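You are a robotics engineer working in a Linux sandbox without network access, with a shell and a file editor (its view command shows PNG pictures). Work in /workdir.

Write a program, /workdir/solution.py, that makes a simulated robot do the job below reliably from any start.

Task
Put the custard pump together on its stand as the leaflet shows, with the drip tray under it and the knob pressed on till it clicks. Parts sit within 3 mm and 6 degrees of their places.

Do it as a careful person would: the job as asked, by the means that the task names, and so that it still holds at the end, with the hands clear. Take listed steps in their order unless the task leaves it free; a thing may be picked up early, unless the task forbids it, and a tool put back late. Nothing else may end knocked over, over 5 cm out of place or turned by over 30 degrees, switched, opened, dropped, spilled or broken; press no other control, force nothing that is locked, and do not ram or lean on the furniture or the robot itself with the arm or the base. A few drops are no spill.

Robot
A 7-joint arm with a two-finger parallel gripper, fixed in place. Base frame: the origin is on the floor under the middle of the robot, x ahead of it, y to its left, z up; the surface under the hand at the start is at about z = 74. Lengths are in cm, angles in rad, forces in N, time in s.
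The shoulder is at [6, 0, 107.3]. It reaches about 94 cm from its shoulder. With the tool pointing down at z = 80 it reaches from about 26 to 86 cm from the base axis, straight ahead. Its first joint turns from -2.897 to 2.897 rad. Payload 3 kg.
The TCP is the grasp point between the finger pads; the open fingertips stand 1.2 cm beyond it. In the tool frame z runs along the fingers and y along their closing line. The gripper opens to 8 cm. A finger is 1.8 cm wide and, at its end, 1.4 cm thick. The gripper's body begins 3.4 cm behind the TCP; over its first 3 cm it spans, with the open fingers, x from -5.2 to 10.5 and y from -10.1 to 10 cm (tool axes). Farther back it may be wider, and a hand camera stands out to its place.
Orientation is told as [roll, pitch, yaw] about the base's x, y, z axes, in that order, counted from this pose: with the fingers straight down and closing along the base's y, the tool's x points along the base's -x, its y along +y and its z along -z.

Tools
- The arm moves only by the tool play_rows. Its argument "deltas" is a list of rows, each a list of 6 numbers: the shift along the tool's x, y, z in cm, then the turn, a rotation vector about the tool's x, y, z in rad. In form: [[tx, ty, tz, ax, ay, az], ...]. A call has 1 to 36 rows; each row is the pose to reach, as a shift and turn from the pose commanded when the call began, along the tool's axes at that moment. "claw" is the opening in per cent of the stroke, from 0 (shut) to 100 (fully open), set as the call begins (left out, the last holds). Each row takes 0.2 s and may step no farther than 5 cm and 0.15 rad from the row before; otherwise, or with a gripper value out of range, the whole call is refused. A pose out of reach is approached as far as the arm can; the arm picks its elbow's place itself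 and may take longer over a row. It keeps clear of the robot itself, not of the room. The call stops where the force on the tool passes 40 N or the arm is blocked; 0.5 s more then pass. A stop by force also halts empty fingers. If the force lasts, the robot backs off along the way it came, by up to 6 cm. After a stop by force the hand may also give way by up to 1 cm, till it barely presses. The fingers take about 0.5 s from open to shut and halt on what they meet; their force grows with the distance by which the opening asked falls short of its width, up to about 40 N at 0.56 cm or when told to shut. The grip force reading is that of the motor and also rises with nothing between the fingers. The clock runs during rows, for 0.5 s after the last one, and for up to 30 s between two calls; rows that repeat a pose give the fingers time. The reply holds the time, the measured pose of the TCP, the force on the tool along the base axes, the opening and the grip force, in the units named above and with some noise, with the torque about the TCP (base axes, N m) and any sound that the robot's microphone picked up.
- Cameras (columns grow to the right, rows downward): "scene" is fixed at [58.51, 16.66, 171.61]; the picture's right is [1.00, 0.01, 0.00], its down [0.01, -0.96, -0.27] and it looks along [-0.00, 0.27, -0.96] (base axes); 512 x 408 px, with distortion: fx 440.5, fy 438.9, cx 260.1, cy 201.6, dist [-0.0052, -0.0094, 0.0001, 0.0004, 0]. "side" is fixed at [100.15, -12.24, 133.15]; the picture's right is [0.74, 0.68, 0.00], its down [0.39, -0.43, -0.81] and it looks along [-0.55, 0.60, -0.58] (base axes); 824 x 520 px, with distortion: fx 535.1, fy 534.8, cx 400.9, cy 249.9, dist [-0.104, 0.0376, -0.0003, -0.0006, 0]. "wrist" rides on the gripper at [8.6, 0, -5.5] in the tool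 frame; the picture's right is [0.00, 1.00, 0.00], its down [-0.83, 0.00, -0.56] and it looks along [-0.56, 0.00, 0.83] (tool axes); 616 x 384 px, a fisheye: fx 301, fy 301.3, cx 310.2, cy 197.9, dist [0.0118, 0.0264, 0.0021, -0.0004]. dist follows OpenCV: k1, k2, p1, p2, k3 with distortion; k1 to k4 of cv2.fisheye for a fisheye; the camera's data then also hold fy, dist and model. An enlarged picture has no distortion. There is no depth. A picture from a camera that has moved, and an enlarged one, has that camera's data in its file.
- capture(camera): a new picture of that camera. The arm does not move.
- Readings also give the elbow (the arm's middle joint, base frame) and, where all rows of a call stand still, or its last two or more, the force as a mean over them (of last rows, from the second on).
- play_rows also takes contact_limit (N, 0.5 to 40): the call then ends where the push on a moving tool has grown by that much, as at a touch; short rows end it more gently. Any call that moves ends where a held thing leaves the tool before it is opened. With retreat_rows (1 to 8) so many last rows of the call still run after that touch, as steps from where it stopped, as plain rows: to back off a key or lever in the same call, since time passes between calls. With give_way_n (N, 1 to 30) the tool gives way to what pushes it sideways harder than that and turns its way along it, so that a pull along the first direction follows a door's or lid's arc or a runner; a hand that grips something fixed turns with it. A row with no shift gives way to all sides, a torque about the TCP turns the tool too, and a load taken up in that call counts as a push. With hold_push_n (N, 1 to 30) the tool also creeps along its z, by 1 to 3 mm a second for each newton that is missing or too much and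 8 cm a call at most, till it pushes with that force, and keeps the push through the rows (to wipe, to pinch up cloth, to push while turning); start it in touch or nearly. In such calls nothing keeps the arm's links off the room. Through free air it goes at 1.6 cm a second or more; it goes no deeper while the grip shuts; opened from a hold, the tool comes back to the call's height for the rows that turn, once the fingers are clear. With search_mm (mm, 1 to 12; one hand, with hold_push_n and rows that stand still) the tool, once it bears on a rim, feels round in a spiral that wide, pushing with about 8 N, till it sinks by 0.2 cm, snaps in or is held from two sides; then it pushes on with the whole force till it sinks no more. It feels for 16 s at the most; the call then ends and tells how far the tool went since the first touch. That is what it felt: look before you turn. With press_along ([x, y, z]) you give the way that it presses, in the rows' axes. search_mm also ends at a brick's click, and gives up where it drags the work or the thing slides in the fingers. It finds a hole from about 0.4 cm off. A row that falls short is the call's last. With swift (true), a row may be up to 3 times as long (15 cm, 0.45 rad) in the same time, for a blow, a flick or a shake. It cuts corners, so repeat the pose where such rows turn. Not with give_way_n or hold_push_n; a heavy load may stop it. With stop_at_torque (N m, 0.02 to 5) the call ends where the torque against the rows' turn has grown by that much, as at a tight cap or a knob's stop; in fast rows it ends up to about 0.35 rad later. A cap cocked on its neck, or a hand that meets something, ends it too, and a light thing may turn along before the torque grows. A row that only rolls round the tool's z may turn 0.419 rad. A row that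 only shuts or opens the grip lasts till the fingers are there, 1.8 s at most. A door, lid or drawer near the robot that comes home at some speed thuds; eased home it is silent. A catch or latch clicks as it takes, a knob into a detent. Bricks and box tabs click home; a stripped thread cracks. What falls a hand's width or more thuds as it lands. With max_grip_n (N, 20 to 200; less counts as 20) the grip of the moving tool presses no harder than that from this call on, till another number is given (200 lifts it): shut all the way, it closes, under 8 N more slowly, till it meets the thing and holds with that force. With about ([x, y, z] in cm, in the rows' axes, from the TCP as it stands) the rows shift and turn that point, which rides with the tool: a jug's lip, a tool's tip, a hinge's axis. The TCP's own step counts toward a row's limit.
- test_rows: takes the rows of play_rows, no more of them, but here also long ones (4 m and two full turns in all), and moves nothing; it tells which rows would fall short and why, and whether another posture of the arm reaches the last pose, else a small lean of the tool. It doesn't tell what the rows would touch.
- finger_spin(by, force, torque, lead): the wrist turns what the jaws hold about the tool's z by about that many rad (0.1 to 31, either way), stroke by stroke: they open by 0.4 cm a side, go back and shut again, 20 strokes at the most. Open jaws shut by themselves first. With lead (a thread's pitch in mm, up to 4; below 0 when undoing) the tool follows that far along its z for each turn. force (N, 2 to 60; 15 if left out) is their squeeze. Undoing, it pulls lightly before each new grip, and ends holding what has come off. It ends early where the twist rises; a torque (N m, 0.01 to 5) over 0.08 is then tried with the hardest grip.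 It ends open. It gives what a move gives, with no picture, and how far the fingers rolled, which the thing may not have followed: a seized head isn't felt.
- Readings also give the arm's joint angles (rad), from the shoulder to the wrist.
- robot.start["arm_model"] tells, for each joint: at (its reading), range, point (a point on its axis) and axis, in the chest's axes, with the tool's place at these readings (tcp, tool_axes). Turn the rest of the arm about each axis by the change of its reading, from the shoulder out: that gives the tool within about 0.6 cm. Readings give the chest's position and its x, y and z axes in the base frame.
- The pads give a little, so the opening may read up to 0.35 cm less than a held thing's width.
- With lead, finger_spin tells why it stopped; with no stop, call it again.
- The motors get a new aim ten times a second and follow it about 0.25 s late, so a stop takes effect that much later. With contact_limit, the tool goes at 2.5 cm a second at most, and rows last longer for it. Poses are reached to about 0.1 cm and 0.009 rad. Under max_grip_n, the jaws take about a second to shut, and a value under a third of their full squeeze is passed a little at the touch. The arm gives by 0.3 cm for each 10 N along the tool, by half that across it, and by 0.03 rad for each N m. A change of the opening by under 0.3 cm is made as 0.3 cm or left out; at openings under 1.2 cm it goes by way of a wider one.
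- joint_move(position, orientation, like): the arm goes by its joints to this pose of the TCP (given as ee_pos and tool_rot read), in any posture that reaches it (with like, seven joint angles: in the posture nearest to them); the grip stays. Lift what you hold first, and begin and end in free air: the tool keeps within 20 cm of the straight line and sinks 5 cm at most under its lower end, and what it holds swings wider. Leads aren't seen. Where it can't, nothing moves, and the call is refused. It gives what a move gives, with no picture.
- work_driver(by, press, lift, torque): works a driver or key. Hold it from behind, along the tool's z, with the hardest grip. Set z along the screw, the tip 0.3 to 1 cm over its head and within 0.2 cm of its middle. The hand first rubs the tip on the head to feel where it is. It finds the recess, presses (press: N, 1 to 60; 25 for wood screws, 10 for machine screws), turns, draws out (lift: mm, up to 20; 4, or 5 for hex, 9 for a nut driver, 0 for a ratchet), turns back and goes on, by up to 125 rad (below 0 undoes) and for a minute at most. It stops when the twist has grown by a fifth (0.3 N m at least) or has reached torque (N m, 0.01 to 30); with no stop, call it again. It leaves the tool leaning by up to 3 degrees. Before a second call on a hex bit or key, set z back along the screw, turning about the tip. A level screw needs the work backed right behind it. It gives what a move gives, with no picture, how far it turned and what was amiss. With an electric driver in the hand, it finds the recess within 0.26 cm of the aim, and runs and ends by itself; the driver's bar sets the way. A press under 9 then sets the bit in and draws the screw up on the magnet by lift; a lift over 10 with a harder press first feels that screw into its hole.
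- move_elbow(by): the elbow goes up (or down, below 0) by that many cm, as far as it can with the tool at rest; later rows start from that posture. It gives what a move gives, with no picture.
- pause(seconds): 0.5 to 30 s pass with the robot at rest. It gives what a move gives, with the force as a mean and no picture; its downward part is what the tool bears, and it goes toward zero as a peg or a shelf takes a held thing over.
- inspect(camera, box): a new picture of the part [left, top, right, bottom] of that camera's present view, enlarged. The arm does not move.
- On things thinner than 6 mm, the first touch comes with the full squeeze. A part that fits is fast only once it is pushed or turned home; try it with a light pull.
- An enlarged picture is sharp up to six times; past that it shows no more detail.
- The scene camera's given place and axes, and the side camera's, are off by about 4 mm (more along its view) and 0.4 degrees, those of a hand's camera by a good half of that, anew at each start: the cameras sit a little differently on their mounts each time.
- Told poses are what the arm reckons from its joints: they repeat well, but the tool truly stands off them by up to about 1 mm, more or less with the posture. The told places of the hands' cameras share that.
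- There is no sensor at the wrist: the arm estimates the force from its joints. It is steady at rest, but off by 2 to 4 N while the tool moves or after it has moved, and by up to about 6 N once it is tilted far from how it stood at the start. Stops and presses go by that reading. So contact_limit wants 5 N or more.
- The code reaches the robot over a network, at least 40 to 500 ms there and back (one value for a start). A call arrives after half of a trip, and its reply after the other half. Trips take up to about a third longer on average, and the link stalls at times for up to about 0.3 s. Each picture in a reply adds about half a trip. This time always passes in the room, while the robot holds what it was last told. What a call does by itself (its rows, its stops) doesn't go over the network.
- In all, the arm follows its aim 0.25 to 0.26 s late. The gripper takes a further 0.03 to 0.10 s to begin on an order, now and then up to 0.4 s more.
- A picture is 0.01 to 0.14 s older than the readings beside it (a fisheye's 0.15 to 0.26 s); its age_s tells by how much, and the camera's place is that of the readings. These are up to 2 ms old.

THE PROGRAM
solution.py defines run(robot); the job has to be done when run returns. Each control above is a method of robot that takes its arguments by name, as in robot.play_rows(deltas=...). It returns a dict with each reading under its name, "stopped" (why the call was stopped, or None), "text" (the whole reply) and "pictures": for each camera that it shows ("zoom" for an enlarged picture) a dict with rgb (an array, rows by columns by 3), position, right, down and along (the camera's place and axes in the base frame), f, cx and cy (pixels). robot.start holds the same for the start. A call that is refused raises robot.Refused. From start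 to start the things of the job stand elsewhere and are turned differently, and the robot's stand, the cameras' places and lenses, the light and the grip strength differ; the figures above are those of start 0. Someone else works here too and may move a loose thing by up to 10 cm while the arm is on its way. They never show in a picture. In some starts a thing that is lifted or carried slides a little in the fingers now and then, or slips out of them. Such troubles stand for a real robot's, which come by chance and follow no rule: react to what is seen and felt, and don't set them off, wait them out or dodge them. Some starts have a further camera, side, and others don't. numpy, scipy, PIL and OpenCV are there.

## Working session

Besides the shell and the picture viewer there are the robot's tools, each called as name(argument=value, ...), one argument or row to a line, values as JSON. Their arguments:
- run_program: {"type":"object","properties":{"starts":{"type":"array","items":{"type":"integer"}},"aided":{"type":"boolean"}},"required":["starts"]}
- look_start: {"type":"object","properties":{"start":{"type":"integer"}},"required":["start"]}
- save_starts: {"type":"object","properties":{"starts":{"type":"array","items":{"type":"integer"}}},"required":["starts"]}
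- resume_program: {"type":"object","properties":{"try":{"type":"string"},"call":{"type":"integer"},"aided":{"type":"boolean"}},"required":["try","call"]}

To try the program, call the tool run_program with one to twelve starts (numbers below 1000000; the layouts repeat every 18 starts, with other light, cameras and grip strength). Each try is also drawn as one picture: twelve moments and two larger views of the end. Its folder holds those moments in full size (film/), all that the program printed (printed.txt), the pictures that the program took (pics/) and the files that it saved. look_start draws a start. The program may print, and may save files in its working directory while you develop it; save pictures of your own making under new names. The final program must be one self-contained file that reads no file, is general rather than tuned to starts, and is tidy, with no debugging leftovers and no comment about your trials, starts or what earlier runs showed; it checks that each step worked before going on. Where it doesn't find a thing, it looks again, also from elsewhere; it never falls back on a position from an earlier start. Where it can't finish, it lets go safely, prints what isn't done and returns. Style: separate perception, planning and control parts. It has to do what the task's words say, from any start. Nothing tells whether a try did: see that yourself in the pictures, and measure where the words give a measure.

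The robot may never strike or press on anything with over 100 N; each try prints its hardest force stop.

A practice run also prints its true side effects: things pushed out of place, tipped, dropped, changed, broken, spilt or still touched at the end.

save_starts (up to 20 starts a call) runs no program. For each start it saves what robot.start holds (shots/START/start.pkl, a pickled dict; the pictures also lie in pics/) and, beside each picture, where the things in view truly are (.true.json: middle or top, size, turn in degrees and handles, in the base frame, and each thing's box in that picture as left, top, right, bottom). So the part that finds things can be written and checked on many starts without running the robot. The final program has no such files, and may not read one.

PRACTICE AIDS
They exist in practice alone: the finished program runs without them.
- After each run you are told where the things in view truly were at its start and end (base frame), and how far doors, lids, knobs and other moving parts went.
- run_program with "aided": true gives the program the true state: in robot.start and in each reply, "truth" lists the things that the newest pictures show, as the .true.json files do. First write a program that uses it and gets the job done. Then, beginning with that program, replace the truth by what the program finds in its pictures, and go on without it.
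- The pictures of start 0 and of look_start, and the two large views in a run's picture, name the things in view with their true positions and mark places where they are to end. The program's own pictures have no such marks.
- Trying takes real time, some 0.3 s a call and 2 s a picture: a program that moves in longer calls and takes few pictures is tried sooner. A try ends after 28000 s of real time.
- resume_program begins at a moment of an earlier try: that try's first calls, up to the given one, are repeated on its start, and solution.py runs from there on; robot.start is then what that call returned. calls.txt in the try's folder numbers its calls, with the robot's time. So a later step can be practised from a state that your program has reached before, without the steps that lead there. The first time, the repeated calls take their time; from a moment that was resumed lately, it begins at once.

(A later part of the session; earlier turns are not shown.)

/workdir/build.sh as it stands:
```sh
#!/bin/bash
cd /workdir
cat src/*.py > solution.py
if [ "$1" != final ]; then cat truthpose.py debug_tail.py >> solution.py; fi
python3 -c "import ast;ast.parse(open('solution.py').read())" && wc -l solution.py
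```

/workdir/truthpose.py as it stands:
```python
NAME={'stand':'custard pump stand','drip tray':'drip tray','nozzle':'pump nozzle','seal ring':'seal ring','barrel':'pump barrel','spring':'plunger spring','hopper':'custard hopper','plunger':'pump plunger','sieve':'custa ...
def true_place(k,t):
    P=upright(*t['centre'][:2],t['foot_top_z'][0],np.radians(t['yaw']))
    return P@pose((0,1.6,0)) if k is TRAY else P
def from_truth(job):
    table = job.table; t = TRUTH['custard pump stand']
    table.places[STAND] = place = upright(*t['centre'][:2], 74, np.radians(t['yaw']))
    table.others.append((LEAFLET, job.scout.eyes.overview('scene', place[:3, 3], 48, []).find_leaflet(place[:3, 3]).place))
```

run_program(
  starts=[108,112,115,118,103,105],
  aided=true,
)

```text
start 108: the program ran to its end; ended at 681 s after 363 calls; force stops 0; side effects: none; picture: runs/079_start108/film.png
truly, at the start (base frame, cm): custard pump stand middle [51.3, 35.2, 77.8], turned -54.0 degrees; drip tray middle [66.1, 18.0, 74.9], turned 47.0 degrees; pump nozzle middle [60.6, 48.2, 76.4], turned 175.0 degrees; seal ring middle [60.5, 12.2, 74.4], turned 54.0 degrees; pump barrel middle [76.7, 24.2, 76.6], turned 83.0 degrees; plunger spring middle [40.9, 28.0, 75.3], turned 61.0 degrees; custard hopper middle [49.0, 58.6, 77.6], turned -26.0 degrees; pump plunger middle [74.7, 34.2, 80.1], turned -45.0 degrees; custard sieve middle [29.8, 57.0, 75.0], turned -117.0 degrees; hopper lid middle [38.0, 44.7, 75.3], turned -53.0 degrees; plunger knob middle [68.8, 26.8, 75.3], turned -26.0 degrees; tartlet middle [73.8, 5.2, 75.5], turned 135.0 degrees; tartlet middle [79.8, 11.2, 75.5], turned -175.0 degrees
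truly, at the end (base frame, cm): custard pump stand middle [51.3, 35.2, 77.8], turned -54.0 degrees; drip tray middle [48.5, 33.2, 76.4], turned -54.0 degrees; seal ring middle [49.8, 34.0, 82.0], turned 82.0 degrees; custard hopper middle [49.8, 34.1, 89.8], turned -39.0 degrees; pump plunger middle [49.7, 34.1, 92.0], turned -30.0 degrees; custard sieve middle [49.8, 34.0, 91.9], turned -131.0 degrees; hopper lid middle [49.8, 34.1, 94.1], turned -120.0 degrees; plunger knob middle [68.8, 26.8, 75.3], turned -26.0 degrees; pump parts holder middle [72.7, 36.1, 75.1], turned -45.0 degrees
ValueError: list.remove(x): x not in list

start 112: the program ran to its end; ended at 833 s after 469 calls; force stops 0; side effects: none; picture: runs/079_start112/film.png
truly, at the start (base frame, cm): custard pump stand middle [29.0, 52.5, 77.8], turned 0.0 degrees; drip tray middle [50.0, 37.5, 74.9], turned 8.0 degrees; pump nozzle middle [48.7, 61.9, 76.4], turned 76.0 degrees; seal ring middle [58.5, 39.1, 74.4], turned 179.0 degrees; pump barrel middle [53.4, 49.6, 76.6], turned -155.0 degrees; plunger spring middle [39.5, 45.1, 75.3], turned -147.0 degrees; custard hopper middle [11.3, 41.7, 77.6], turned -83.0 degrees; pump plunger middle [47.3, 56.3, 80.1], turned 3.0 degrees; custard sieve middle [3.9, 67.5, 75.0], turned 132.0 degrees; hopper lid middle [27.4, 36.9, 75.3], turned -85.0 degrees; plunger knob middle [55.6, 58.8, 75.3], turned -130.0 degrees; pump parts holder middle [44.5, 56.2, 75.1], turned 3.0 degrees
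truly, at the end (base frame, cm): custard pump stand middle [29.0, 52.5, 77.8], turned 0.0 degrees; drip tray middle [29.0, 49.0, 76.4], turned 0.0 degrees; pump nozzle middle [29.0, 50.5, 81.4], turned 30.0 degrees; seal ring middle [29.0, 50.5, 82.0], turned 170.0 degrees; pump barrel middle [29.1, 50.5, 85.0], turned 25.0 degrees; plunger spring middle [29.2, 50.4, 85.1], turned -78.0 degrees; custard hopper middle [29.1, 50.5, 89.8], turned -97.0 degrees; pump plunger middle [29.1, 50.5, 92.0], turned 15.0 degrees; custard sieve middle [29.1, 50.5, 91.9], turned 104.0 degrees; hopper lid middle [29.1, 50.5, 94.1], turned -87.0 degrees; plunger knob middle [29.1, 50.5, 98.0], turned -115.0 degrees; pump parts holder middle [44.5, 56.2, 75.1], turned 3.0 degrees; custard pump leaflet middle [35.0, 80.1, 87.3], turned -15.0 degrees; tartlet middle [68.5, 52.7, 75.5], turned -80.0 degrees; tartlet middle [68.5, 44.3, 75.5], turned -130.0 degrees; narrow tray middle [68.5, 48.5, 74.4], turned 0.0 degrees
The pump 10

start 115: the program ran to its end; ended at 744 s after 422 calls; force stops 0; side effects: none; picture: runs/079_start115/film.png
truly, at the start (base frame, cm): custard pump stand middle [56.3, 49.7, 77.8], turned 47.0 degrees; drip tray middle [60.3, 31.4, 74.9], turned -141.0 degrees; pump nozzle middle [77.9, 28.7, 76.4], turned -76.0 degrees; seal ring middle [66.4, 38.8, 74.4], turned -91.0 degrees; pump barrel middle [68.6, 22.1, 76.6], turned -9.0 degrees; plunger spring middle [44.1, 34.8, 75.3], turned 168.0 degrees; custard hopper middle [45.6, 61.2, 77.6], turned -51.0 degrees; pump plunger middle [78.1, 40.6, 80.1], turned -51.0 degrees; custard sieve middle [30.7, 67.4, 75.0], turned -154.0 degrees; hopper lid middle [35.4, 51.2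, 75.3], turned 137.0 degrees; plunger knob middle [62.3, 58.9, 75.3], turned 139.0 degrees; pump parts holder middle [76.3, 42.7, 75.1], turned -51.0 degrees; tartlet middle [73.8, 12.3, 75.5], turned 135.0 degrees
truly, at the end (base frame, cm): custard pump stand middle [56.3, 49.7, 77.8], turned 47.0 degrees; drip tray middle [58.9, 47.3, 76.4], turned 47.0 degrees; seal ring middle [57.7, 48.3, 82.0], turned -48.0 degrees; pump barrel middle [57.8, 48.2, 85.0], turned 21.0 degrees; custard hopper middle [57.8, 48.2, 89.8], turned -67.0 degrees; pump plunger middle [57.9, 48.2, 92.0], turned -31.0 degrees; custard sieve middle [57.9, 48.2, 91.9], turned 175.0 degrees; hopper lid middle [57.9, 48.2, 94.1], turned 121.0 degrees; plunger knob middle [57.9, 48.2, 98.0], turned -38.0 degrees; pump parts holder middle [76.3, 42.7, 75.1], turned -51.0 degrees; tartlet middle [85.7, 24.2, 75.5], turned -125.0 degrees; tartlet middle [79.8, 18.2, 75.5], turned -175.0 degrees; narrow tray middle [82.7, 21.2, 74.4], turned -45.0 degrees; tartlet middle [91.6, 30.1, 75.5], turned -75.0 degrees; custard pump leaflet middle [73.8, 71.9, 87.3], turned -33.0 degrees; tartlet middle [73.8, 12.3, 75.5], turned 135.0 degrees
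The pump 10

start 118: the program ran to its end; ended at 590 s after 384 calls; force stops 0; side effects: none; picture: runs/079_start118/film.png
truly, at the start (base frame, cm): custard pump stand middle [61.1, 39.0, 77.8], turned -136.0 degrees; drip tray middle [65.9, 18.7, 74.9], turned -110.0 degrees; pump nozzle middle [76.2, 33.7, 76.4], turned -131.0 degrees; seal ring middle [51.8, 17.8, 74.4], turned -147.0 degrees; pump barrel middle [85.7, 22.3, 76.6], turned -27.0 degrees; plunger spring middle [78.9, 11.0, 75.3], turned -142.0 degrees; custard hopper middle [46.4, 54.9, 77.6], turned -149.0 degrees; pump plunger middle [74.9, 26.1, 80.1], turned -35.0 degrees; custard sieve middle [31.9, 45.3, 75.0], turned -53.0 degrees; hopper lid middle [44.0, 36.6, 75.3], turned -42.0 degrees; plunger knob middle [73.4, 7.7, 75.3], turned 137.0 degrees
truly, at the end (base frame, cm): custard pump stand middle [61.1, 39.0, 77.8], turned -136.0 degrees; drip tray middle [58.7, 41.6, 76.4], turned -136.0 degrees; pump nozzle middle [59.7, 40.5, 81.4], turned -147.0 degrees; seal ring middle [59.7, 40.5, 82.0], turned -129.0 degrees; pump barrel middle [59.8, 40.4, 85.0], turned -12.0 degrees; plunger spring middle [59.7, 40.4, 85.1], turned -126.0 degrees; custard hopper middle [59.8, 40.5, 89.8], turned -164.0 degrees; pump plunger middle [59.8, 40.4, 92.0], turned -30.0 degrees; custard sieve middle [59.8, 40.5, 91.9], turned -82.0 degrees; hopper lid middle [59.8, 40.5, 94.1], turned -57.0 degrees; plunger knob middle [59.8, 40.4, 98.0], turned 168.0 degrees; custard pump leaflet middle [73.0, 56.9, 87.3], turned -41.0 degrees; pump parts holder middle [72.6, 27.7, 75.1], turned -35.0 degrees
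The pump 10

start 103: the program ran to its end; ended at 696 s after 376 calls; force stops 0; side effects: none; picture: runs/079_start103/film.png
truly, at the start (base frame, cm): custard pump stand middle [66.0, 32.5, 77.8], turned -40.0 degrees; drip tray middle [63.0, 10.4, 74.9], turned 15.0 degrees; pump nozzle middle [85.7, 27.7, 76.4], turned -125.0 degrees; seal ring middle [85.1, 8.8, 74.4], turned 25.0 degrees; pump barrel middle [76.1, 12.8, 76.6], turned 105.0 degrees; plunger spring middle [72.3, 1.5, 75.3], turned -107.0 degrees; custard hopper middle [55.6, 42.6, 77.6], turned -50.0 degrees; pump plunger middle [79.9, 22.0, 80.1], turned -46.0 degrees; custard sieve middle [49.0, 55.6, 75.0], turned -119.0 degrees; hopper lid middle [37.5, 32.9, 75.3], turned -56.0 degrees; plunger knob middle [51.0, 24.6, 75.3], turned 149.0 degrees
truly, at the end (base frame, cm): custard pump stand middle [66.0, 32.5, 77.8], turned -40.0 degrees; drip tray middle [63.8, 29.8, 76.4], turned -40.0 degrees; pump nozzle middle [64.7, 31.0, 81.4], turned -112.0 degrees; seal ring middle [64.7, 31.0, 82.0], turned 131.0 degrees; pump barrel middle [64.7, 31.0, 85.0], turned 105.0 degrees; plunger spring middle [64.5, 31.0, 85.1], turned -78.0 degrees; custard hopper middle [64.6, 31.0, 89.8], turned -65.0 degrees; pump plunger middle [64.7, 31.0, 92.0], turned -30.0 degrees; custard sieve middle [64.7, 31.0, 91.9], turned -133.0 degrees; hopper lid middle [64.7, 31.0, 94.1], turned -86.0 degrees; plunger knob middle [64.7, 31.0, 97.9], turned 149.0 degrees; custard pump leaflet middle [84.3, 50.5, 87.3], turned -39.0 degrees; pump parts holder middle [78.0, 24.0, 75.1], turned -46.0 degrees
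The pump 10

start 105: the program ran to its end; ended at 569 s after 355 calls; force stops 0; side effects: none; picture: runs/079_start105/film.png
truly, at the start (base frame, cm): custard pump stand middle [68.3, -19.4, 77.8], turned -90.0 degrees; drip tray middle [52.0, -35.5, 74.9], turned -35.0 degrees; pump nozzle middle [79.7, -31.7, 76.4], turned -48.0 degrees; seal ring middle [62.8, -36.4, 74.4], turned 99.0 degrees; pump barrel middle [58.5, -49.0, 76.6], turned -22.0 degrees; plunger spring middle [56.3, -18.3, 75.3], turned 110.0 degrees; custard hopper middle [70.6, -2.3, 77.6], turned 102.0 degrees; pump plunger middle [69.9, -42.0, 80.1], turned -97.0 degrees; custard sieve middle [52.1, 6.5, 75.0], turned -166.0 degrees; hopper lid middle [47.2, -9.1, 75.3], turned 97.0 degrees; plunger knob middle [48.3, -23.2, 75.3], turned 76.0 degrees; pump parts holder middle [70.2, -39.2, 75.1], turned -97.0 degrees; tartlet middle [50.9, -58.5, 75.5], turned 90.0 degrees; tartlet middle [59.3, -58.5, 75.5], turned 140.0 degrees
truly, at the end (base frame, cm): custard pump stand middle [68.4, -19.5, 77.8], turned -90.0 degrees; drip tray middle [64.9, -19.6, 76.4], turned -90.0 degrees; pump nozzle middle [66.4, -19.5, 81.4], turned -33.0 degrees; seal ring middle [66.4, -19.4, 82.0], turned 115.0 degrees; pump barrel middle [66.4, -19.5, 85.0], turned -6.0 degrees; plunger spring middle [66.3, -19.6, 85.1], turned 127.0 degrees; custard hopper middle [66.3, -19.5, 89.8], turned 87.0 degrees; pump plunger middle [66.3, -19.5, 92.0], turned -75.0 degrees; custard sieve middle [66.4, -19.6, 91.9], turned 163.0 degrees; hopper lid middle [66.4, -19.6, 94.1], turned 97.0 degrees; plunger knob middle [66.4, -19.5, 98.0], turned 90.0 degrees; pump parts holder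 middle [70.2, -39.2, 75.1], turned -97.0 degrees; custard pump leaflet middle [93.0, -25.0, 87.3], turned -91.0 degrees; tartlet middle [59.3, -58.5, 75.5], turned 140.0 degrees; tartlet middle [67.7, -58.5, 75.5], turned -170.0 degrees; narrow tray middle [63.5, -58.5, 74.4], turned -90.0 degrees
The pump 10
```

```bash
cd /workdir; for r in 108 112 115 118 103 105; do echo "== $r"; grep "PLANTED\|TRAYOFF\|seated drip\|resting stand\|resting drip\|TAMP\|Looking\|FIT drip\|PUT_ASIDE" runs/079_start$r/log.txt | sed 's/  */ /g; s/tilt.*//' | cut -c1-120; done
```

```text
== 108
PUT_ASIDE drip tray (after #39)
 resting drip tray 0.54 moved [-0.13 -0.03 -0.05] err [ 0.01 -0.05 -0.04] 
 resting drip tray 0.50 moved [ 0.01 -0.12 -0.03] err [ 0.01 -0.04 -0.02] 
FIT drip tray (after #60)
 resting drip tray 0.48 moved [ 0.02 0.01 -0.02] err [ 0.04 -0.04 -0.05] 
 resting stand 0.34 moved [-0.06 -0.08 -0. ] err [ 0.03 -0.01 0.01] 
 seated drip tray 0.44 off seat [-0.09 0.07 0.04] err [ 0.02 -0.03 -0.05] 
TRAYOFF [-0.09 0.08 0.1 ] [51.3 35.2]
 resting stand 0.36 moved [ 0.01 0.05 -0.01] err [ 0.03 0.03 -0.01] 
PLANTED seal ring 0.4 [-0.09 0.08 0.1 ] [51.3 35.2]
 resting stand 0.41 moved [-0.05 0.13 -0.01] err [-0.02 0.16 -0.02] 
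 seated drip tray 0.48 off seat [ 0.02 0.02 -0. ] err [ 0. 0.04 -0.11] 
TRAYOFF [-0.09 0.08 0.1 ] [51.3 35.2]
PLANTED hopper 1.5 [-0.04 -1.42 0.1 ] [51.3 35.2]
 resting stand 0.37 moved [ 0.08 -0.16 -0.02] err [ 0.06 -0. -0.04] 
 seated drip tray 0.19 off seat [-0.02 -0.75 -0. ] err [ 0.61 0.37 -0.15] 
 resting drip tray 0.44 moved [-1.24 -0.83 0.01] err [ 0. -0.03 -0.12] 
TAMP drip tray (after #223)
 seated drip tray 0.45 off seat [-0.04 0.13 0.03] err [ 0.02 -0.01 -0.11] 
TRAYOFF [-0.03 0.16 0.1 ] [51.3 35.2]
Looking again: the lid has slipped out of the fingers.
Looking again: the lid has slipped out of the fingers.
PLANTED lid 0.0 [-0.03 0.16 0.1 ] [51.3 35.2]
== 112
FIT drip tray (after #42)
 resting drip tray 0.48 moved [ 0.21 0.14 -0.03] err [-0.04 -0.05 0.01] 
 resting stand 0.36 moved [ 0.14 0.2 -0.03] err [0.03 0.07 0.01] 
 seated drip tray 0.45 off seat [-0.05 0.05 0.08] err [-0.03 0.02 -0.02] 
TRAYOFF [0. 0.1 0.1] [29. 52.5]
 resting stand 0.36 moved [-0.02 -0.09 -0.01] err [ 0.02 -0.02 -0. ] 
PLANTED seal ring 0.8 [-0.1 -0.8 0.1] [29. 52.5]
 resting stand 0.43 moved [ 0.09 -0.01 -0.04] err [ 0.1 -0.03 -0.04] 
 seated drip tray 0.42 off seat [-0.12 -0.73 0.01] err [ 0.08 0.05 -0.12] 
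 resting drip tray 0.41 moved [-0.1 -0.7 -0.01] err [ 0.11 0.07 -0.15] 
TAMP drip tray (after #133)
 seated drip tray 0.47 off seat [-0.16 0.1 0.02] err [ 0.03 -0.03 -0.11] 
TRAYOFF [-0.1 0.1 0.1] [29. 52.5]
Looking again: the barrel has slipped out of the fingers.
PUT_ASIDE barrel (after #177)
PLANTED hopper 0.4 [ 0. -0.3 0.1] [29. 52.5]
 resting stand 0.38 moved [-0.05 -0.01 -0.03] err [ 0.05 -0.04 -0.07] 
 seated drip tray 0.46 off seat [-0.05 -0.31 0.05] err [ 0.01 -0.06 -0.12] 
 resting drip tray 0.48 moved [-0.02 -0.32 0.02] err [ 0.04 -0.06 -0.15] 
TAMP drip tray (after #301)
 seated drip tray 0.44 off seat [-0.03 0.09 0.04] err [ 0.02 -0.05 -0.12] 
TRAYOFF [0. 0.1 0.1] [29. 52.5]
PLANTED lid 0.0 [0. 0.1 0.1] [29. 52.5]
 resting stand 0.38 moved [-0.04 0.04 -0.02] err [ 0.01 -0. -0.09] 
 seated drip tray 0.42 off seat [0.01 0.06 0.03] err [ 0.01 -0.04 -0.16] 
TRAYOFF [0. 0.1 0.1] [29. 52.5]
PLANTED knob 1.5 [ 0.03 -1.4 0.1 ] [29. 52.5]
 resting stand 0.39 moved [ 0.04 -0.04 -0.01] err [ 0.05 -0.04 -0.1 ] 
 seated drip tray 0.22 off seat [ 0.02 -0.78 0. ] err [ 0.03 0.58 -0.21] 
 resting drip tray 0.47 moved [-0.02 -1.39 0.02] err [-0.01 -0.03 -0.18] 
TAMP drip tray (after #449)
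 seated drip tray 0.40 off seat [-0.17 0.11 0.29] err [-0.17 -0.05 0.07] 
 resting stand 0.35 moved [-0.18 0.09 0.01] err [-0.13 0.05 -0.09] 
 seated drip tray 0.38 off seat [-0.11 0.02 -0.01] err [-0.24 -0.04 -0.21] 
TRAYOFF [0. 0.1 0.1] [29. 52.5]
== 115
PUT_ASIDE knob (after #40)
FIT drip tray (after #62)
 resting drip tray 0.55 moved [-0.1 -0.18 -0.05] err [ 0.05 -0.04 -0.06] 
 resting stand 0.39 moved [-0.04 -0.16 -0.01] err [ 0.03 -0.1 -0.02] 
 seated drip tray 0.59 off seat [-0.02 0.03 0.03] err [ 0.04 -0.04 -0.09] 
TRAYOFF [-0.06 -0.01 0.1 ] [56.3 49.7]
 resting stand 0.40 moved [ 0.03 0.03 -0.01] err [ 0.06 -0.07 -0.03] 
TAMP seal ring (after #129)
PLANTED seal ring 1.5 [-0.04 -1.49 0.1 ] [56.3 49.7]
 resting stand 0.34 moved [ 0.05 0.01 -0. ] err [ 0.11 -0.06 -0.03] 
 seated drip tray 0.21 off seat [ 0.1 -0.07 0.32] err [-0.87 0.97 0.19] 
 resting drip tray 0.33 moved [ 1.1 -1.03 0.01] err [ 0.13 -0.06 -0.13] 
TAMP drip tray (after #151)
 seated drip tray 0.41 off seat [-0.09 0. 0.01] err [ 0.17 -0.09 -0.12] 
TRAYOFF [-0.12 0.07 0.1 ] [56.3 49.7]
PLANTED hopper 0.4 [-0.07 -0.43 0.1 ] [56.3 49.7]
 resting stand 0.35 moved [-0.01 -0.01 -0.02] err [ 0.1 -0.07 -0.06] 
 seated drip tray 0.39 off seat [ 0. -0.42 0.01] err [ 0.14 -0.01 -0.14] 
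 resting drip tray 0.38 moved [ 0.3 -0.28 0.02] err [ 0.14 -0. -0.14] 
TAMP drip tray (after #248)
 seated drip tray 0.37 off seat [ 0.02 0.04 -0.01] err [ 0.2 0.01 -0.16] 
TRAYOFF [-0.12 0.07 0.1 ] [56.3 49.7]
Looking again: the sieve has slipped out of the fingers.
PLANTED lid 0.8 [ 0.07 -0.79 0.1 ] [56.3 49.7]
 resting stand 0.39 moved [-0.09 0.08 -0.01] err [ 0.02 0.01 -0.07] 
 seated drip tray 0.36 off seat [ 0.06 -0.77 0.01] err [-0.03 -0.01 -0.16] 
 resting drip tray 0.49 moved [ 0.55 -0.49 0.03] err [-0.07 0. -0.14] 
TAMP drip tray (after #379)
 seated drip tray 0.49 off seat [0.04 0.09 0.07] err [ 0. 0.04 -0.1 ] 
TRAYOFF [0.02 0.06 0.1 ] [56.3 49.7]
PLANTED knob 0.0 [0.02 0.06 0.1 ] [56.3 49.7]
 resting stand 0.44 moved [-0.01 0.03 -0. ] err [ 0.01 0.04 -0.08] 
 seated drip tray 0.48 off seat [0. 0.07 0.07] err [-0.01 0.02 -0.11] 
TRAYOFF [0.02 0.06 0.1 ] [56.3 49.7]
== 118
FIT drip tray (after #40)
 resting drip tray 0.53 moved [-0.12 -0.04 0. ] err [-0.07 0.16 -0.04] 
 resting stand 0.41 moved [ 0.12 -0.04 -0. ] err [ 0.13 0.15 -0.04] 
 seated drip tray 0.53 off seat [0.11 0.02 0.11] err [ 0.06 0.14 -0.03] 
TRAYOFF [0.06 0.07 0.1 ] [61.1 39. ]
 resting stand 0.35 moved [-0.12 -0.06 0.01] err [ 0.01 0.09 -0.03] 
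PLANTED seal ring 1.5 [-0.06 -1.35 0.1 ] [61.1 39. ]
 resting stand 0.33 moved [ 0.08 -0.04 0.01] err [ 0.09 0.04 -0.03] 
 seated drip tray 0.29 off seat [-0.09 -0.8 0.01] err [ 0.49 -0.34 -0.11] 
 resting drip tray 0.41 moved [-0.91 1.04 0.02] err [ 0.08 0.07 -0.1 ] 
TAMP drip tray (after #130)
 seated drip tray 0.41 off seat [-0.02 0.09 0.01] err [ 0.05 -0.03 -0.12] 
TRAYOFF [-0.08 0.06 0.1 ] [61.1 39. ]
PLANTED hopper 0.0 [-0.08 0.06 0.1 ] [61.1 39. ]
 resting stand 0.37 moved [0. 0.08 0. ] err [ 0.09 0.12 -0.02] 
 seated drip tray 0.43 off seat [-0.05 0.15 0.01] err [ 0.11 0.02 -0.12] 
TRAYOFF [-0.08 0.06 0.1 ] [61.1 39. ]
PLANTED lid 0.4 [-0.04 -0.36 0.1 ] [61.1 39. ]
 resting stand 0.34 moved [-0.03 -0. -0.02] err [ 0.06 0.12 -0.04] 
 seated drip tray 0.47 off seat [-0.12 -0.3 0.01] err [ 0.14 0.11 -0.14] 
 resting drip tray 0.46 moved [-0.13 0.29 0.01] err [ 0.14 0.11 -0.13] 
TAMP drip tray (after #307)
 seated drip tray 0.46 off seat [-0.16 0.14 0.02] err [ 0.16 0.11 -0.13] 
TRAYOFF [-0.08 0.06 0.1 ] [61.1 39. ]
PLANTED knob 0.8 [-0.09 -0.79 0.1 ] [61.1 39. ]
 resting stand 0.35 moved [ 0.01 0.01 -0.01] err [ 0.07 0.13 -0.05] 
 seated drip tray 0.45 off seat [-0.13 -0.68 0.03] err [ 0.16 0.08 -0.13] 
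 resting drip tray 0.45 moved [-0.39 0.56 0.02] err [ 0.16 0.07 -0.13] 
TAMP drip tray (after #367)
 seated drip tray 0.47 off seat [-0.07 0.13 0.02] err [ 0.09 0.06 -0.13] 
TRAYOFF [-0.08 0.06 0.1 ] [61.1 39. ]
== 103
FIT drip tray (after #39)
 resting drip tray 0.45 moved [-0.02 -0.11 0.03] err [ 0.04 -0.04 0.05] 
 resting stand 0.35 moved [ 0.09 -0.04 -0. ] err [0.12 0.09 0.02] 
 seated drip tray 0.47 off seat [ 0.01 -0.01 0.1 ] err [0.09 0.04 0.02] 
TRAYOFF [-0.03 0.05 0.1 ] [66. 32.5]
 resting stand 0.35 moved [-0.04 -0.05 -0. ] err [0.08 0.05 0.02] 
PLANTED seal ring 1.5 [-0.09 -1.43 0.1 ] [66. 32.5]
 resting stand 0.37 moved [-0.02 -0.07 -0.02] err [ 0.06 -0.02 0. ] 
 seated drip tray 0.26 off seat [-0.82 0.6 -0. ] err [ 0.79 2.03 -0.1 ] 
 resting drip tray 0.32 moved [-0.83 -1.17 -0. ] err [ 0.21 -0.15 -0.1 ] 
TAMP drip tray (after #131)
 seated drip tray 0.40 off seat [-0.19 0.07 -0. ] err [-0.16 0.11 -0.1 ] 
TRAYOFF [0.05 0.12 0.1 ] [66. 32.5]
PLANTED hopper 0.8 [ 0.05 -0.66 0.1 ] [66. 32.5]
 resting stand 0.35 moved [ 0. -0.04 -0.01] err [ 0.07 -0.06 -0.01] 
 seated drip tray 0.41 off seat [ 0.08 -0.69 0.02] err [ 0.05 -0.09 -0.08] 
 resting drip tray 0.41 moved [-0.39 -0.59 0.01] err [ 0.05 -0.1 -0.1 ] 
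TAMP drip tray (after #230)
 seated drip tray 0.43 off seat [ 0.06 0.07 -0.01] err [ 0.02 -0.09 -0.12] 
TRAYOFF [0.05 0.12 0.1 ] [66. 32.5]
PLANTED lid 0.4 [ 0.09 -0.24 0.1 ] [66. 32.5]
 resting stand 0.36 moved [ 0.06 0.06 -0.01] err [ 0.12 -0. -0.02] 
 seated drip tray 0.47 off seat [ 0.08 -0.27 0.03] err [ 0.08 -0.01 -0.09] 
 resting drip tray 0.48 moved [-0.1 -0.28 0.01] err [ 0.09 -0.02 -0.11] 
TAMP drip tray (after #333)
 seated drip tray 0.46 off seat [0.06 0.06 0.02] err [ 0.07 -0.04 -0.1 ] 
TRAYOFF [0.05 0.12 0.1 ] [66. 32.5]
PLANTED knob 0.0 [0.05 0.12 0.1 ] [66. 32.5]
 resting stand 0.37 moved [-0.03 -0.02 -0.01] err [ 0.09 -0.02 -0.03] 
 seated drip tray 0.46 off seat [0.09 0.08 0.02] err [ 0.09 -0.06 -0.11] 
TRAYOFF [0.05 0.12 0.1 ] [66. 32.5]
== 105
FIT drip tray (after #39)
 resting drip tray 0.47 moved [ 0.04 -0.01 0.01] err [-0.06 -0.08 0.02] 
 resting stand 0.37 moved [ 0.08 0.07 -0.02] err [ 0.14 -0.04 -0.01] 
 seated drip tray 0.47 off seat [-0.03 0.02 0.07] err [ 0.06 -0.02 -0.04] 
TRAYOFF [0. 0.1 0.1] [ 68.3 -19.4]
 resting stand 0.37 moved [-0.1 -0.03 -0.01] err [ 0.05 -0.07 -0.02] 
PLANTED seal ring 1.5 [0. 0.1 0.1] [ 68.3 -19.4]
 resting stand 0.40 moved [-0.03 -0.11 -0.01] err [ 0.02 -0.18 -0.03] 
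 seated drip tray 0.39 off seat [-0.02 0.05 -0.02] err [-0.03 -0.17 -0.15] 
TRAYOFF [0. 0.1 0.1] [ 68.3 -19.4]
PLANTED hopper 0.8 [ 0.04 -0.8 0.1 ] [ 68.4 -19.5]
 resting stand 0.38 moved [ 0.01 0.03 -0.02] err [-0.07 -0.05 -0.05] 
 seated drip tray 0.38 off seat [ 0.04 -0.81 0.02] err [-0.08 -0.07 -0.12] 
 resting drip tray 0.39 moved [-0.82 -0.06 0.02] err [-0.09 -0.09 -0.13] 
TAMP drip tray (after #203)
 seated drip tray 0.41 off seat [0.07 0.06 0.01] err [-0.11 -0.14 -0.13] 
TRAYOFF [0. 0.1 0.1] [ 68.4 -19.5]
PLANTED lid 0.4 [ 0.07 -0.4 0.1 ] [ 68.4 -19.5]
 resting stand 0.39 moved [ 0.04 -0.03 -0.01] err [-0.04 -0.07 -0.06] 
 seated drip tray 0.47 off seat [ 0.1 -0.34 0.02] err [ 0.02 -0.11 -0.15] 
 resting drip tray 0.46 moved [-0.34 -0.09 0.01] err [ 0.03 -0.1 -0.15] 
TAMP drip tray (after #309)
 seated drip tray 0.45 off seat [0.08 0.08 0.02] err [-0.06 -0.08 -0.14] 
TRAYOFF [0.1 0.1 0.1] [ 68.4 -19.5]
PLANTED knob 0.0 [0.1 0.1 0.1] [ 68.4 -19.5]
 resting stand 0.36 moved [0.01 0.22 0.01] err [-0.03 0.15 -0.05] 
 seated drip tray 0.37 off seat [0.06 0.12 0.05] err [-0.02 0.15 -0.12] 
TRAYOFF [0.1 0.1 0.1] [ 68.4 -19.5]
```

```bash
cd /workdir && grep -n "Looking again" runs/078_start113/log.txt; awk '/FIT seal ring/{f=1} f' runs/078_start113/log.txt | grep -v "find\|neigh\|placed" | head -50 | cut -c1-230; cat runs/067_start119/printed.txt; grep -n "force" runs/067_start119/calls.txt | head
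```

```text
182:Looking again: the knob is not where it was.
269:Looking again: the arm stopped on its way (stopped in row 2: the force on the tool passed its limit at 40 N (the readings are from after the stop); the commanded pose is now the measured one).
384:Looking again: PLANTED part lost.
464:Looking again: the spring is not where it was.
FIT seal ring (after #83)
PICK seal ring (after #83)
  #84 play_[1] {'claw': 18.12} t162 [62.16, 33.86, 90.23] F[-1.0, -0.2, 0.9] w1.41/0 q3=0.17 
  #85 joint[0]  t164 [75.89, 10.31, 90.2] F[-1.2, 0.0, 1.7] w1.41/0 q3=0.00 
  #86 play_[6]  t167 [75.84, 10.22, 82.61] F[-0.9, 0.5, 0.4] w1.41/0 q3=0.01 
  #87 inspect wrist
   resting seal ring 0.52 moved [ 0.27  0.07 -0.03] err [-0.01  0.02 -0.07] tilt 0.0/0
  #88 capture wrist
Looking again: the knob is not where it was.
FREE_HAND  (after #88)
SURVEY seal ring (after #88)
  #89 play_[10]  t173 [75.8, 10.14, 106.02] F[-0.8, 0.4, 0.1] w1.41/0 q3=0.02 
  #90 joint[0]  t175 [66.98, 9.73, 105.91] F[0.4, -0.7, 0.8] w1.41/0 q3=0.02 
  #91 joint[0]  t176 [58.3, 9.02, 105.96] F[0.4, -0.4, 0.8] w1.41/0 q3=0.03 
  #92 joint[0]  t178 [46.06, 7.53, 106.0] F[-0.2, 0.0, 0.7] w1.41/0 q3=0.00 
  #93 joint[0]  t179 [37.35, 6.39, 105.98] F[0.3, -0.8, 0.3] w1.41/0 q3=0.02 
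  #94 play_[1] {'claw': 100.0} t181 [37.36, 6.39, 105.96] F[0.5, -0.9, 0.5] w8.00/0 q3=0.02 
  #95 capture scene
  #96 capture scene
  #97 inspect scene
   resting plunger 0.38 moved [ 0.  0. -0.] err [-0.23 -0.13 -0.05] tilt 0.0/0
   resting plunger 0.02 moved [ 0.05 -0.33  0.  ] err [-4.77  2.57 -0.05] tilt 0.0/0
  #98 inspect scene
   strays seal ring 0.11@[76.  9.] true ([76.5, 8.9, 74.4], 0)
  #99 capture side
   strays seal ring 0.34@[77.  9.] true ([76.5, 8.9, 74.4], 0)
EXAMINE seal ring (after #99)
  #100 joint[0]  t190 [49.38, 7.82, 105.97] F[-1.2, 0.0, 1.1] w8.00/0 q3=-0.01 
  #101 joint[0]  t192 [59.9, 8.52, 105.94] F[0.1, -0.5, 0.1] w8.00/0 q3=-0.05 
  #102 joint[0]  t194 [70.46, 8.92, 105.96] F[-0.7, -0.2, 0.2] w8.00/0 q3=-0.03 
  #103 joint[0]  t195 [76.51, 8.87, 106.02] F[-1.7, -0.2, 0.8] w8.00/0 q3=0.00 
  #104 play_[10]  t198 [76.57, 9.02, 84.9] F[-0.1, -0.1, 2.3] w8.00/0 q3=0.02 
  #105 inspect wrist
  #106 joint[0]  t203 [76.53, 8.98, 84.94] F[0.0, 0.8, 1.5] w8.00/0 q3=-0.04 
  #107 inspect wrist
   fallen seal ring 0.50 lead [76.5  8.9 73.9] err [-0.02  0.03 -0.05] tilt 0.0/0 cpu 15
   preparation None cpu 1.1
FIT seal ring (after #107)
PICK seal ring (after #107)
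  #108 play_[1] {'claw': 18.12} t222 [76.5, 8.92, 84.95] F[-0.3, 0.3, 1.6] w1.40/0 q3=-0.04 
  #109 joint[0]  t225 [76.1, 10.28, 84.96] F[-0.4, -0.4, 0.6] w1.40/0 q3=0.02 
  #110 play_[4]  t227 [76.11, 10.38, 82.56] F[-0.9, -1.0, 1.3] w1.40/0 q3=0.02 
  #111 inspect wrist
   resting seal ring 0.52 moved [ 0.    0.01 -0.02] err [-0.02  0.05 -0.07] tilt 0.0/0
  #112 capture wrist
  #113 play_[5]  t233 [76.11, 10.4, 79.97] F[-1.3, -0.5, 1.2] w1.40/0 q3=0.02 
  #114 play_[11] {'contact_limit': 7} t236 [76.12, 10.33, 75.49] F[-1.0, -0.1, 1.1] w1.40/0 q3=0.02 
  #115 play_[1] {'claw': 0.0} t237 [76.12, 10.33, 75.51] F[-0.8, 0.2, 1.5] w0.85/42 q3=0.02 
  #116 inspect wrist
   held seal ring 0.49/0.00 slid [-0.02  0.05 -0.03] turn [-0.13  0.23 -0.  ] err [-0.01 -0.01 -0.04] tilt 0.3/0 nom err [-0.02 -0.06 -0.07] 
Looking again: the nozzle has slipped out of the fingers.
Looking again: the spring has slipped out of the fingers.
Looking again: the fingers did not close on the lid.
The pump is assembled and the knob has clicked.
```

```bash
cd /workdir && sed -n '243,300p' runs/078_start113/log.txt | grep -v "find\|placed" | cut -c1-250; cat runs/067_start119/calls.txt | head -5; sed -n '/^def is_gone/,/^def att/p' src/h_eyes.py >/dev/null
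```

```text
     neigh #112 knob 0.38 share 1.00 scale 23 moved 0.23 cpu 0.5
     neigh #112 barrel 0.34 share 1.00 scale 27 moved 0.22 cpu 1.0
  #113 play_[5]  t233 [76.11, 10.4, 79.97] F[-1.3, -0.5, 1.2] w1.40/0 q3=0.02 
  #114 play_[11] {'contact_limit': 7} t236 [76.12, 10.33, 75.49] F[-1.0, -0.1, 1.1] w1.40/0 q3=0.02 
  #115 play_[1] {'claw': 0.0} t237 [76.12, 10.33, 75.51] F[-0.8, 0.2, 1.5] w0.85/42 q3=0.02 
  #116 inspect wrist
   held seal ring 0.49/0.00 slid [-0.02  0.05 -0.03] turn [-0.13  0.23 -0.  ] err [-0.01 -0.01 -0.04] tilt 0.3/0 nom err [-0.02 -0.06 -0.07] 
  #117 play_[6]  t240 [76.08, 10.34, 79.0] F[0.3, -0.7, 1.2] w0.85/42 q3=0.02 
  #118 capture wrist
     neigh #118 holder 0.48 share 0.83 scale 17 moved 0.12 cpu 0.8
     neigh #118 barrel 0.33 share 1.00 scale 37 moved 0.21 cpu 1.1
  #119 play_[15]  t246 [63.33, 36.26, 89.28] F[-0.4, 0.2, 0.3] w0.85/42 q3=0.11 
  #120 inspect wrist
   held seal ring 0.41/0.49 slid [-0.01  0.    0.02] turn [-0.   -0.28 -0.  ] err [ 0.03  0.06 -0.09] tilt 0.1/0 nom err [ 0.04  0.   -0.1 ] 
  #121 inspect wrist
   resting nozzle 0.50 moved [0.02 0.07 0.02] err [-0.06  0.07 -0.06] tilt 0.0/0
  #122 capture wrist
     neigh #122 stand 0.33 share 0.75 scale 16 moved 0.05 cpu 0.8
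     neigh #122 plunger 0.32 share 0.83 scale 13 moved 0.16 cpu 0.6
     neigh #122 hopper 0.42 share 0.83 scale 16 moved 0.12 cpu 0.6
     neigh #122 knob 0.42 share 1.00 scale 15 moved 0.16 cpu 0.4
  #123 play_[4]  t254 [61.61, 35.29, 89.29] F[-1.2, -0.4, 0.4] w0.84/42 q3=0.12 
  #124 play_[5]  t255 [61.6, 35.38, 85.89] F[-0.4, -0.1, 1.2] w0.84/42 q3=0.11 
  #125 play_[7] {'contact_limit': 7} t258 [61.6, 35.21, 85.04] F[-0.3, -0.1, 1.8] w0.84/42 q3=0.11 stopped in row 7: CONTACT
  #126 play_[3] {'contact_limit': 7} t259 [61.52, 35.1, 85.05] F[-0.8, 0.2, 4.8] w0.84/42 q3=0.11 
  #127 play_[2]  t260 [61.51, 35.09, 85.05] F[-1.0, 0.1, 0.3] w0.84/42 q3=0.11 stopped in row 2: the force on the tool passed its limit at 40 N (the readings are from after the stop); the commanded pose is now the measured one
Looking again: the arm stopped on its way (stopped in row 2: the force on the tool passed its limit at 40 N (the readings are from after the stop); the commanded pose is now the measured one).
FREE_HAND  (after #127)
  #128 play_[16]  t266 [76.14, 10.32, 79.53] F[-0.3, -0.1, 0.5] w0.84/42 q3=0.01 
  #129 play_[15] {'contact_limit': 7} t269 [76.13, 10.37, 75.54] F[-0.8, 0.2, 1.3] w0.84/42 q3=0.01 
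  #130 play_[1] {'claw': 18.12} t270 [76.13, 10.37, 75.56] F[-0.8, 0.2, 1.3] w1.44/0 q3=0.01 
  #131 play_[5]  t272 [76.1, 10.35, 79.55] F[0.1, -1.0, -0.4] w1.44/0 q3=0.01 
  #132 play_[6]  t274 [76.13, 10.34, 82.54] F[-1.0, 0.0, 0.6] w1.44/0 q3=0.01 
SURVEY seal ring (after #132)
  #133 play_[10]  t277 [76.04, 10.37, 105.95] F[-0.2, -0.1, 0.3] w1.44/0 q3=0.02 
  #134 joint[0]  t279 [67.2, 9.83, 105.95] F[-0.5, 0.0, 1.2] w1.44/0 q3=0.02 
  #135 joint[0]  t280 [58.43, 9.03, 105.95] F[-1.0, -0.2, 0.6] w1.44/0 q3=0.03 
  #136 joint[0]  t282 [47.86, 7.82, 106.02] F[-0.4, -0.9, 1.5] w1.44/0 q3=0.03 
  #137 joint[0]  t283 [37.34, 6.33, 106.01] F[-0.9, -0.3, 0.7] w1.44/0 q3=0.01 
  #138 play_[1] {'claw': 100.0} t285 [37.37, 6.32, 106.01] F[-0.8, -0.3, 0.7] w8.00/0 q3=0.01 
  #139 capture scene
  #140 capture scene
  #141 inspect scene
   resting plunger 0.37 moved [ 0.  0. -0.] err [-0.23 -0.13 -0.05] tilt 0.0/0
   resting plunger 0.02 moved [ 0.05 -0.32  0.  ] err [-4.77  2.57 -0.05] tilt 0.0/0
   strays seal ring 0.20@[76.  9.] true ([76.5, 8.9, 74.4], 0)
  #142 capture side
   strays seal ring 0.33@[77.  9.] true ([76.5, 8.9, 74.4], 0)
1 0.1 s capture
2 1.4 s inspect
3 2.5 s capture
4 5.8 s joint_move
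5 5.9 s capture
```

```bash
cd /workdir && ./build.sh final; python3 /tmp/lint.py; awk 'length>120' solution.py; grep -n "touches_tray" solution.py; (for k in barrel nozzle; do timeout 250 python3 bench_plan.py $k 'range(12)' | tail -13 | cut -c1-110; done) > /tmp/b0.txt & (for k in plunger knob; do timeout 250 python3 bench_plan.py $k 'range(12)' | tail -13| cut -c1-110; done) > /tmp/b1.txt; wait; cat /tmp/b0.txt /tmp/b1.txt
```

```text
2707 solution.py
unused local edges eye
unused local edges spacing
unused local edges eye
undefined top x
undefined top y
undefined top height
2685 print(f"Looking again: {trouble}.")
2696 print(f"While withdrawing: {trouble}.")
2704 print(f"Stopping: {reason}.")
2707 print(f"Not done: fitting the {', '.join(left)}." if left else "The pump is assembled and the knob has clicked
blank runs [] []
barrel 0 90@[77. 20.] > 0 fit 1  4s
barrel 1 90@[72. 25.] > 20 fit 1  5s
barrel 2 90@[36. 41.] > 0 fit 1  4s
barrel 3 90@[62. 25.] > 0 fit 1  3s
barrel 4 90@[53. 34.] > 0 fit 1  4s
barrel 5 90@[74. 25.] > 0 fit 1  4s
barrel 6 90@[76. 15.] > 0 fit 1  4s
barrel 7 90@[62. 26.] > knob:0 > 0 fit 1  6s
barrel 8 90@[77. 14.] > 0 fit 1  3s
barrel 9 90@[72. 30.] > 0 fit 1  3s
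barrel 10 90@[90. 20.] > plunger:0 > 90 > 0 fit 1  40s
barrel 11 90@[57. 12.] > 0 fit 1  4s
barrel ok 12 of 12
nozzle 0 180@[59. 49.] > 115 > 90 fit 14  21s
nozzle 1 90@[40. 46.] > 90 > 0 fit 3  13s
nozzle 2 180@[70. 30.] > 95 fit 22  20s
nozzle 3 90@[53. 19.] > 0 fit 3  4s
nozzle 4 180@[42. 62.] > 95 fit 18  21s
nozzle 5 90@[76. 23.] > 90 > 0 fit 3  11s
nozzle 6 90@[40. 39.] > 0 fit 3  5s
nozzle 7 180@[75. 26.] > knob:0 > 95 > 90 > 0 fit 3  25s
nozzle 8 90@[44. 30.] > 0 fit 3  3s
nozzle 9 90@[68. 18.] > 90 > 0 fit 3  10s
nozzle 10 90@[73. 37.] > 90 > 0 fit 3  8s
nozzle 11 90@[72. 22.] > 90 > 0 fit 3  12s
nozzle ok 12 of 12
plunger 0 94@[77. 37.] > 94 > 0 fit 1  10s
plunger 1 94@[61. 35.] > 94 > 0 fit 1  16s
plunger 2 94@[58. 32.] > 94 > 0 fit 1  14s
plunger 3 94@[83. 32.] > 94 > 94 > 0 fit 1  19s
plunger 4 94@[48. 50.] > 94 > 0 fit 1  13s
plunger 5 94@[85. 34.] fit inf FAIL graspable=False 26s
plunger 6 94@[77. 25.] > 94 > 0 fit 1  9s
plunger 7 94@[69. 42.] > 94 > 0 fit 1  13s
plunger 8 94@[73. 24.] > 94 > 0 fit 1  10s
plunger 9 94@[66. 35.] > 0 fit 1  3s
plunger 10 94@[76. 29.] > 94 > 0 fit 1  9s
plunger 11 94@[72. 19.] > 94 > 0 fit 1  12s
plunger ok 11 of 12
knob 0 90@[65. 28.] > 20 fit 5  6s
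knob 1 58@[62. 26.] > 0 fit 2  4s
knob 2 58@[47. 32.] > 0 fit 2  3s
knob 3 58@[64. 34.] > 0 fit 2  3s
knob 4 58@[47. 65.] > 58 > 0 fit 2  10s
knob 5 58@[78. 19.] > 0 fit 3  3s
knob 6 58@[77. 35.] > 58 > 0 fit 2  10s
knob 7 58@[61. 58.] fit inf FAIL graspable=False 10s
knob 8 58@[78. 19.] > 0 fit 2  3s
knob 9 180@[82. 32.] > 95 fit 10  43s
knob 10 58@[72. 10.] > 0 fit 2  3s
knob 11 58@[63.  8.] > 0 fit 2  3s
knob ok 11 of 12
```

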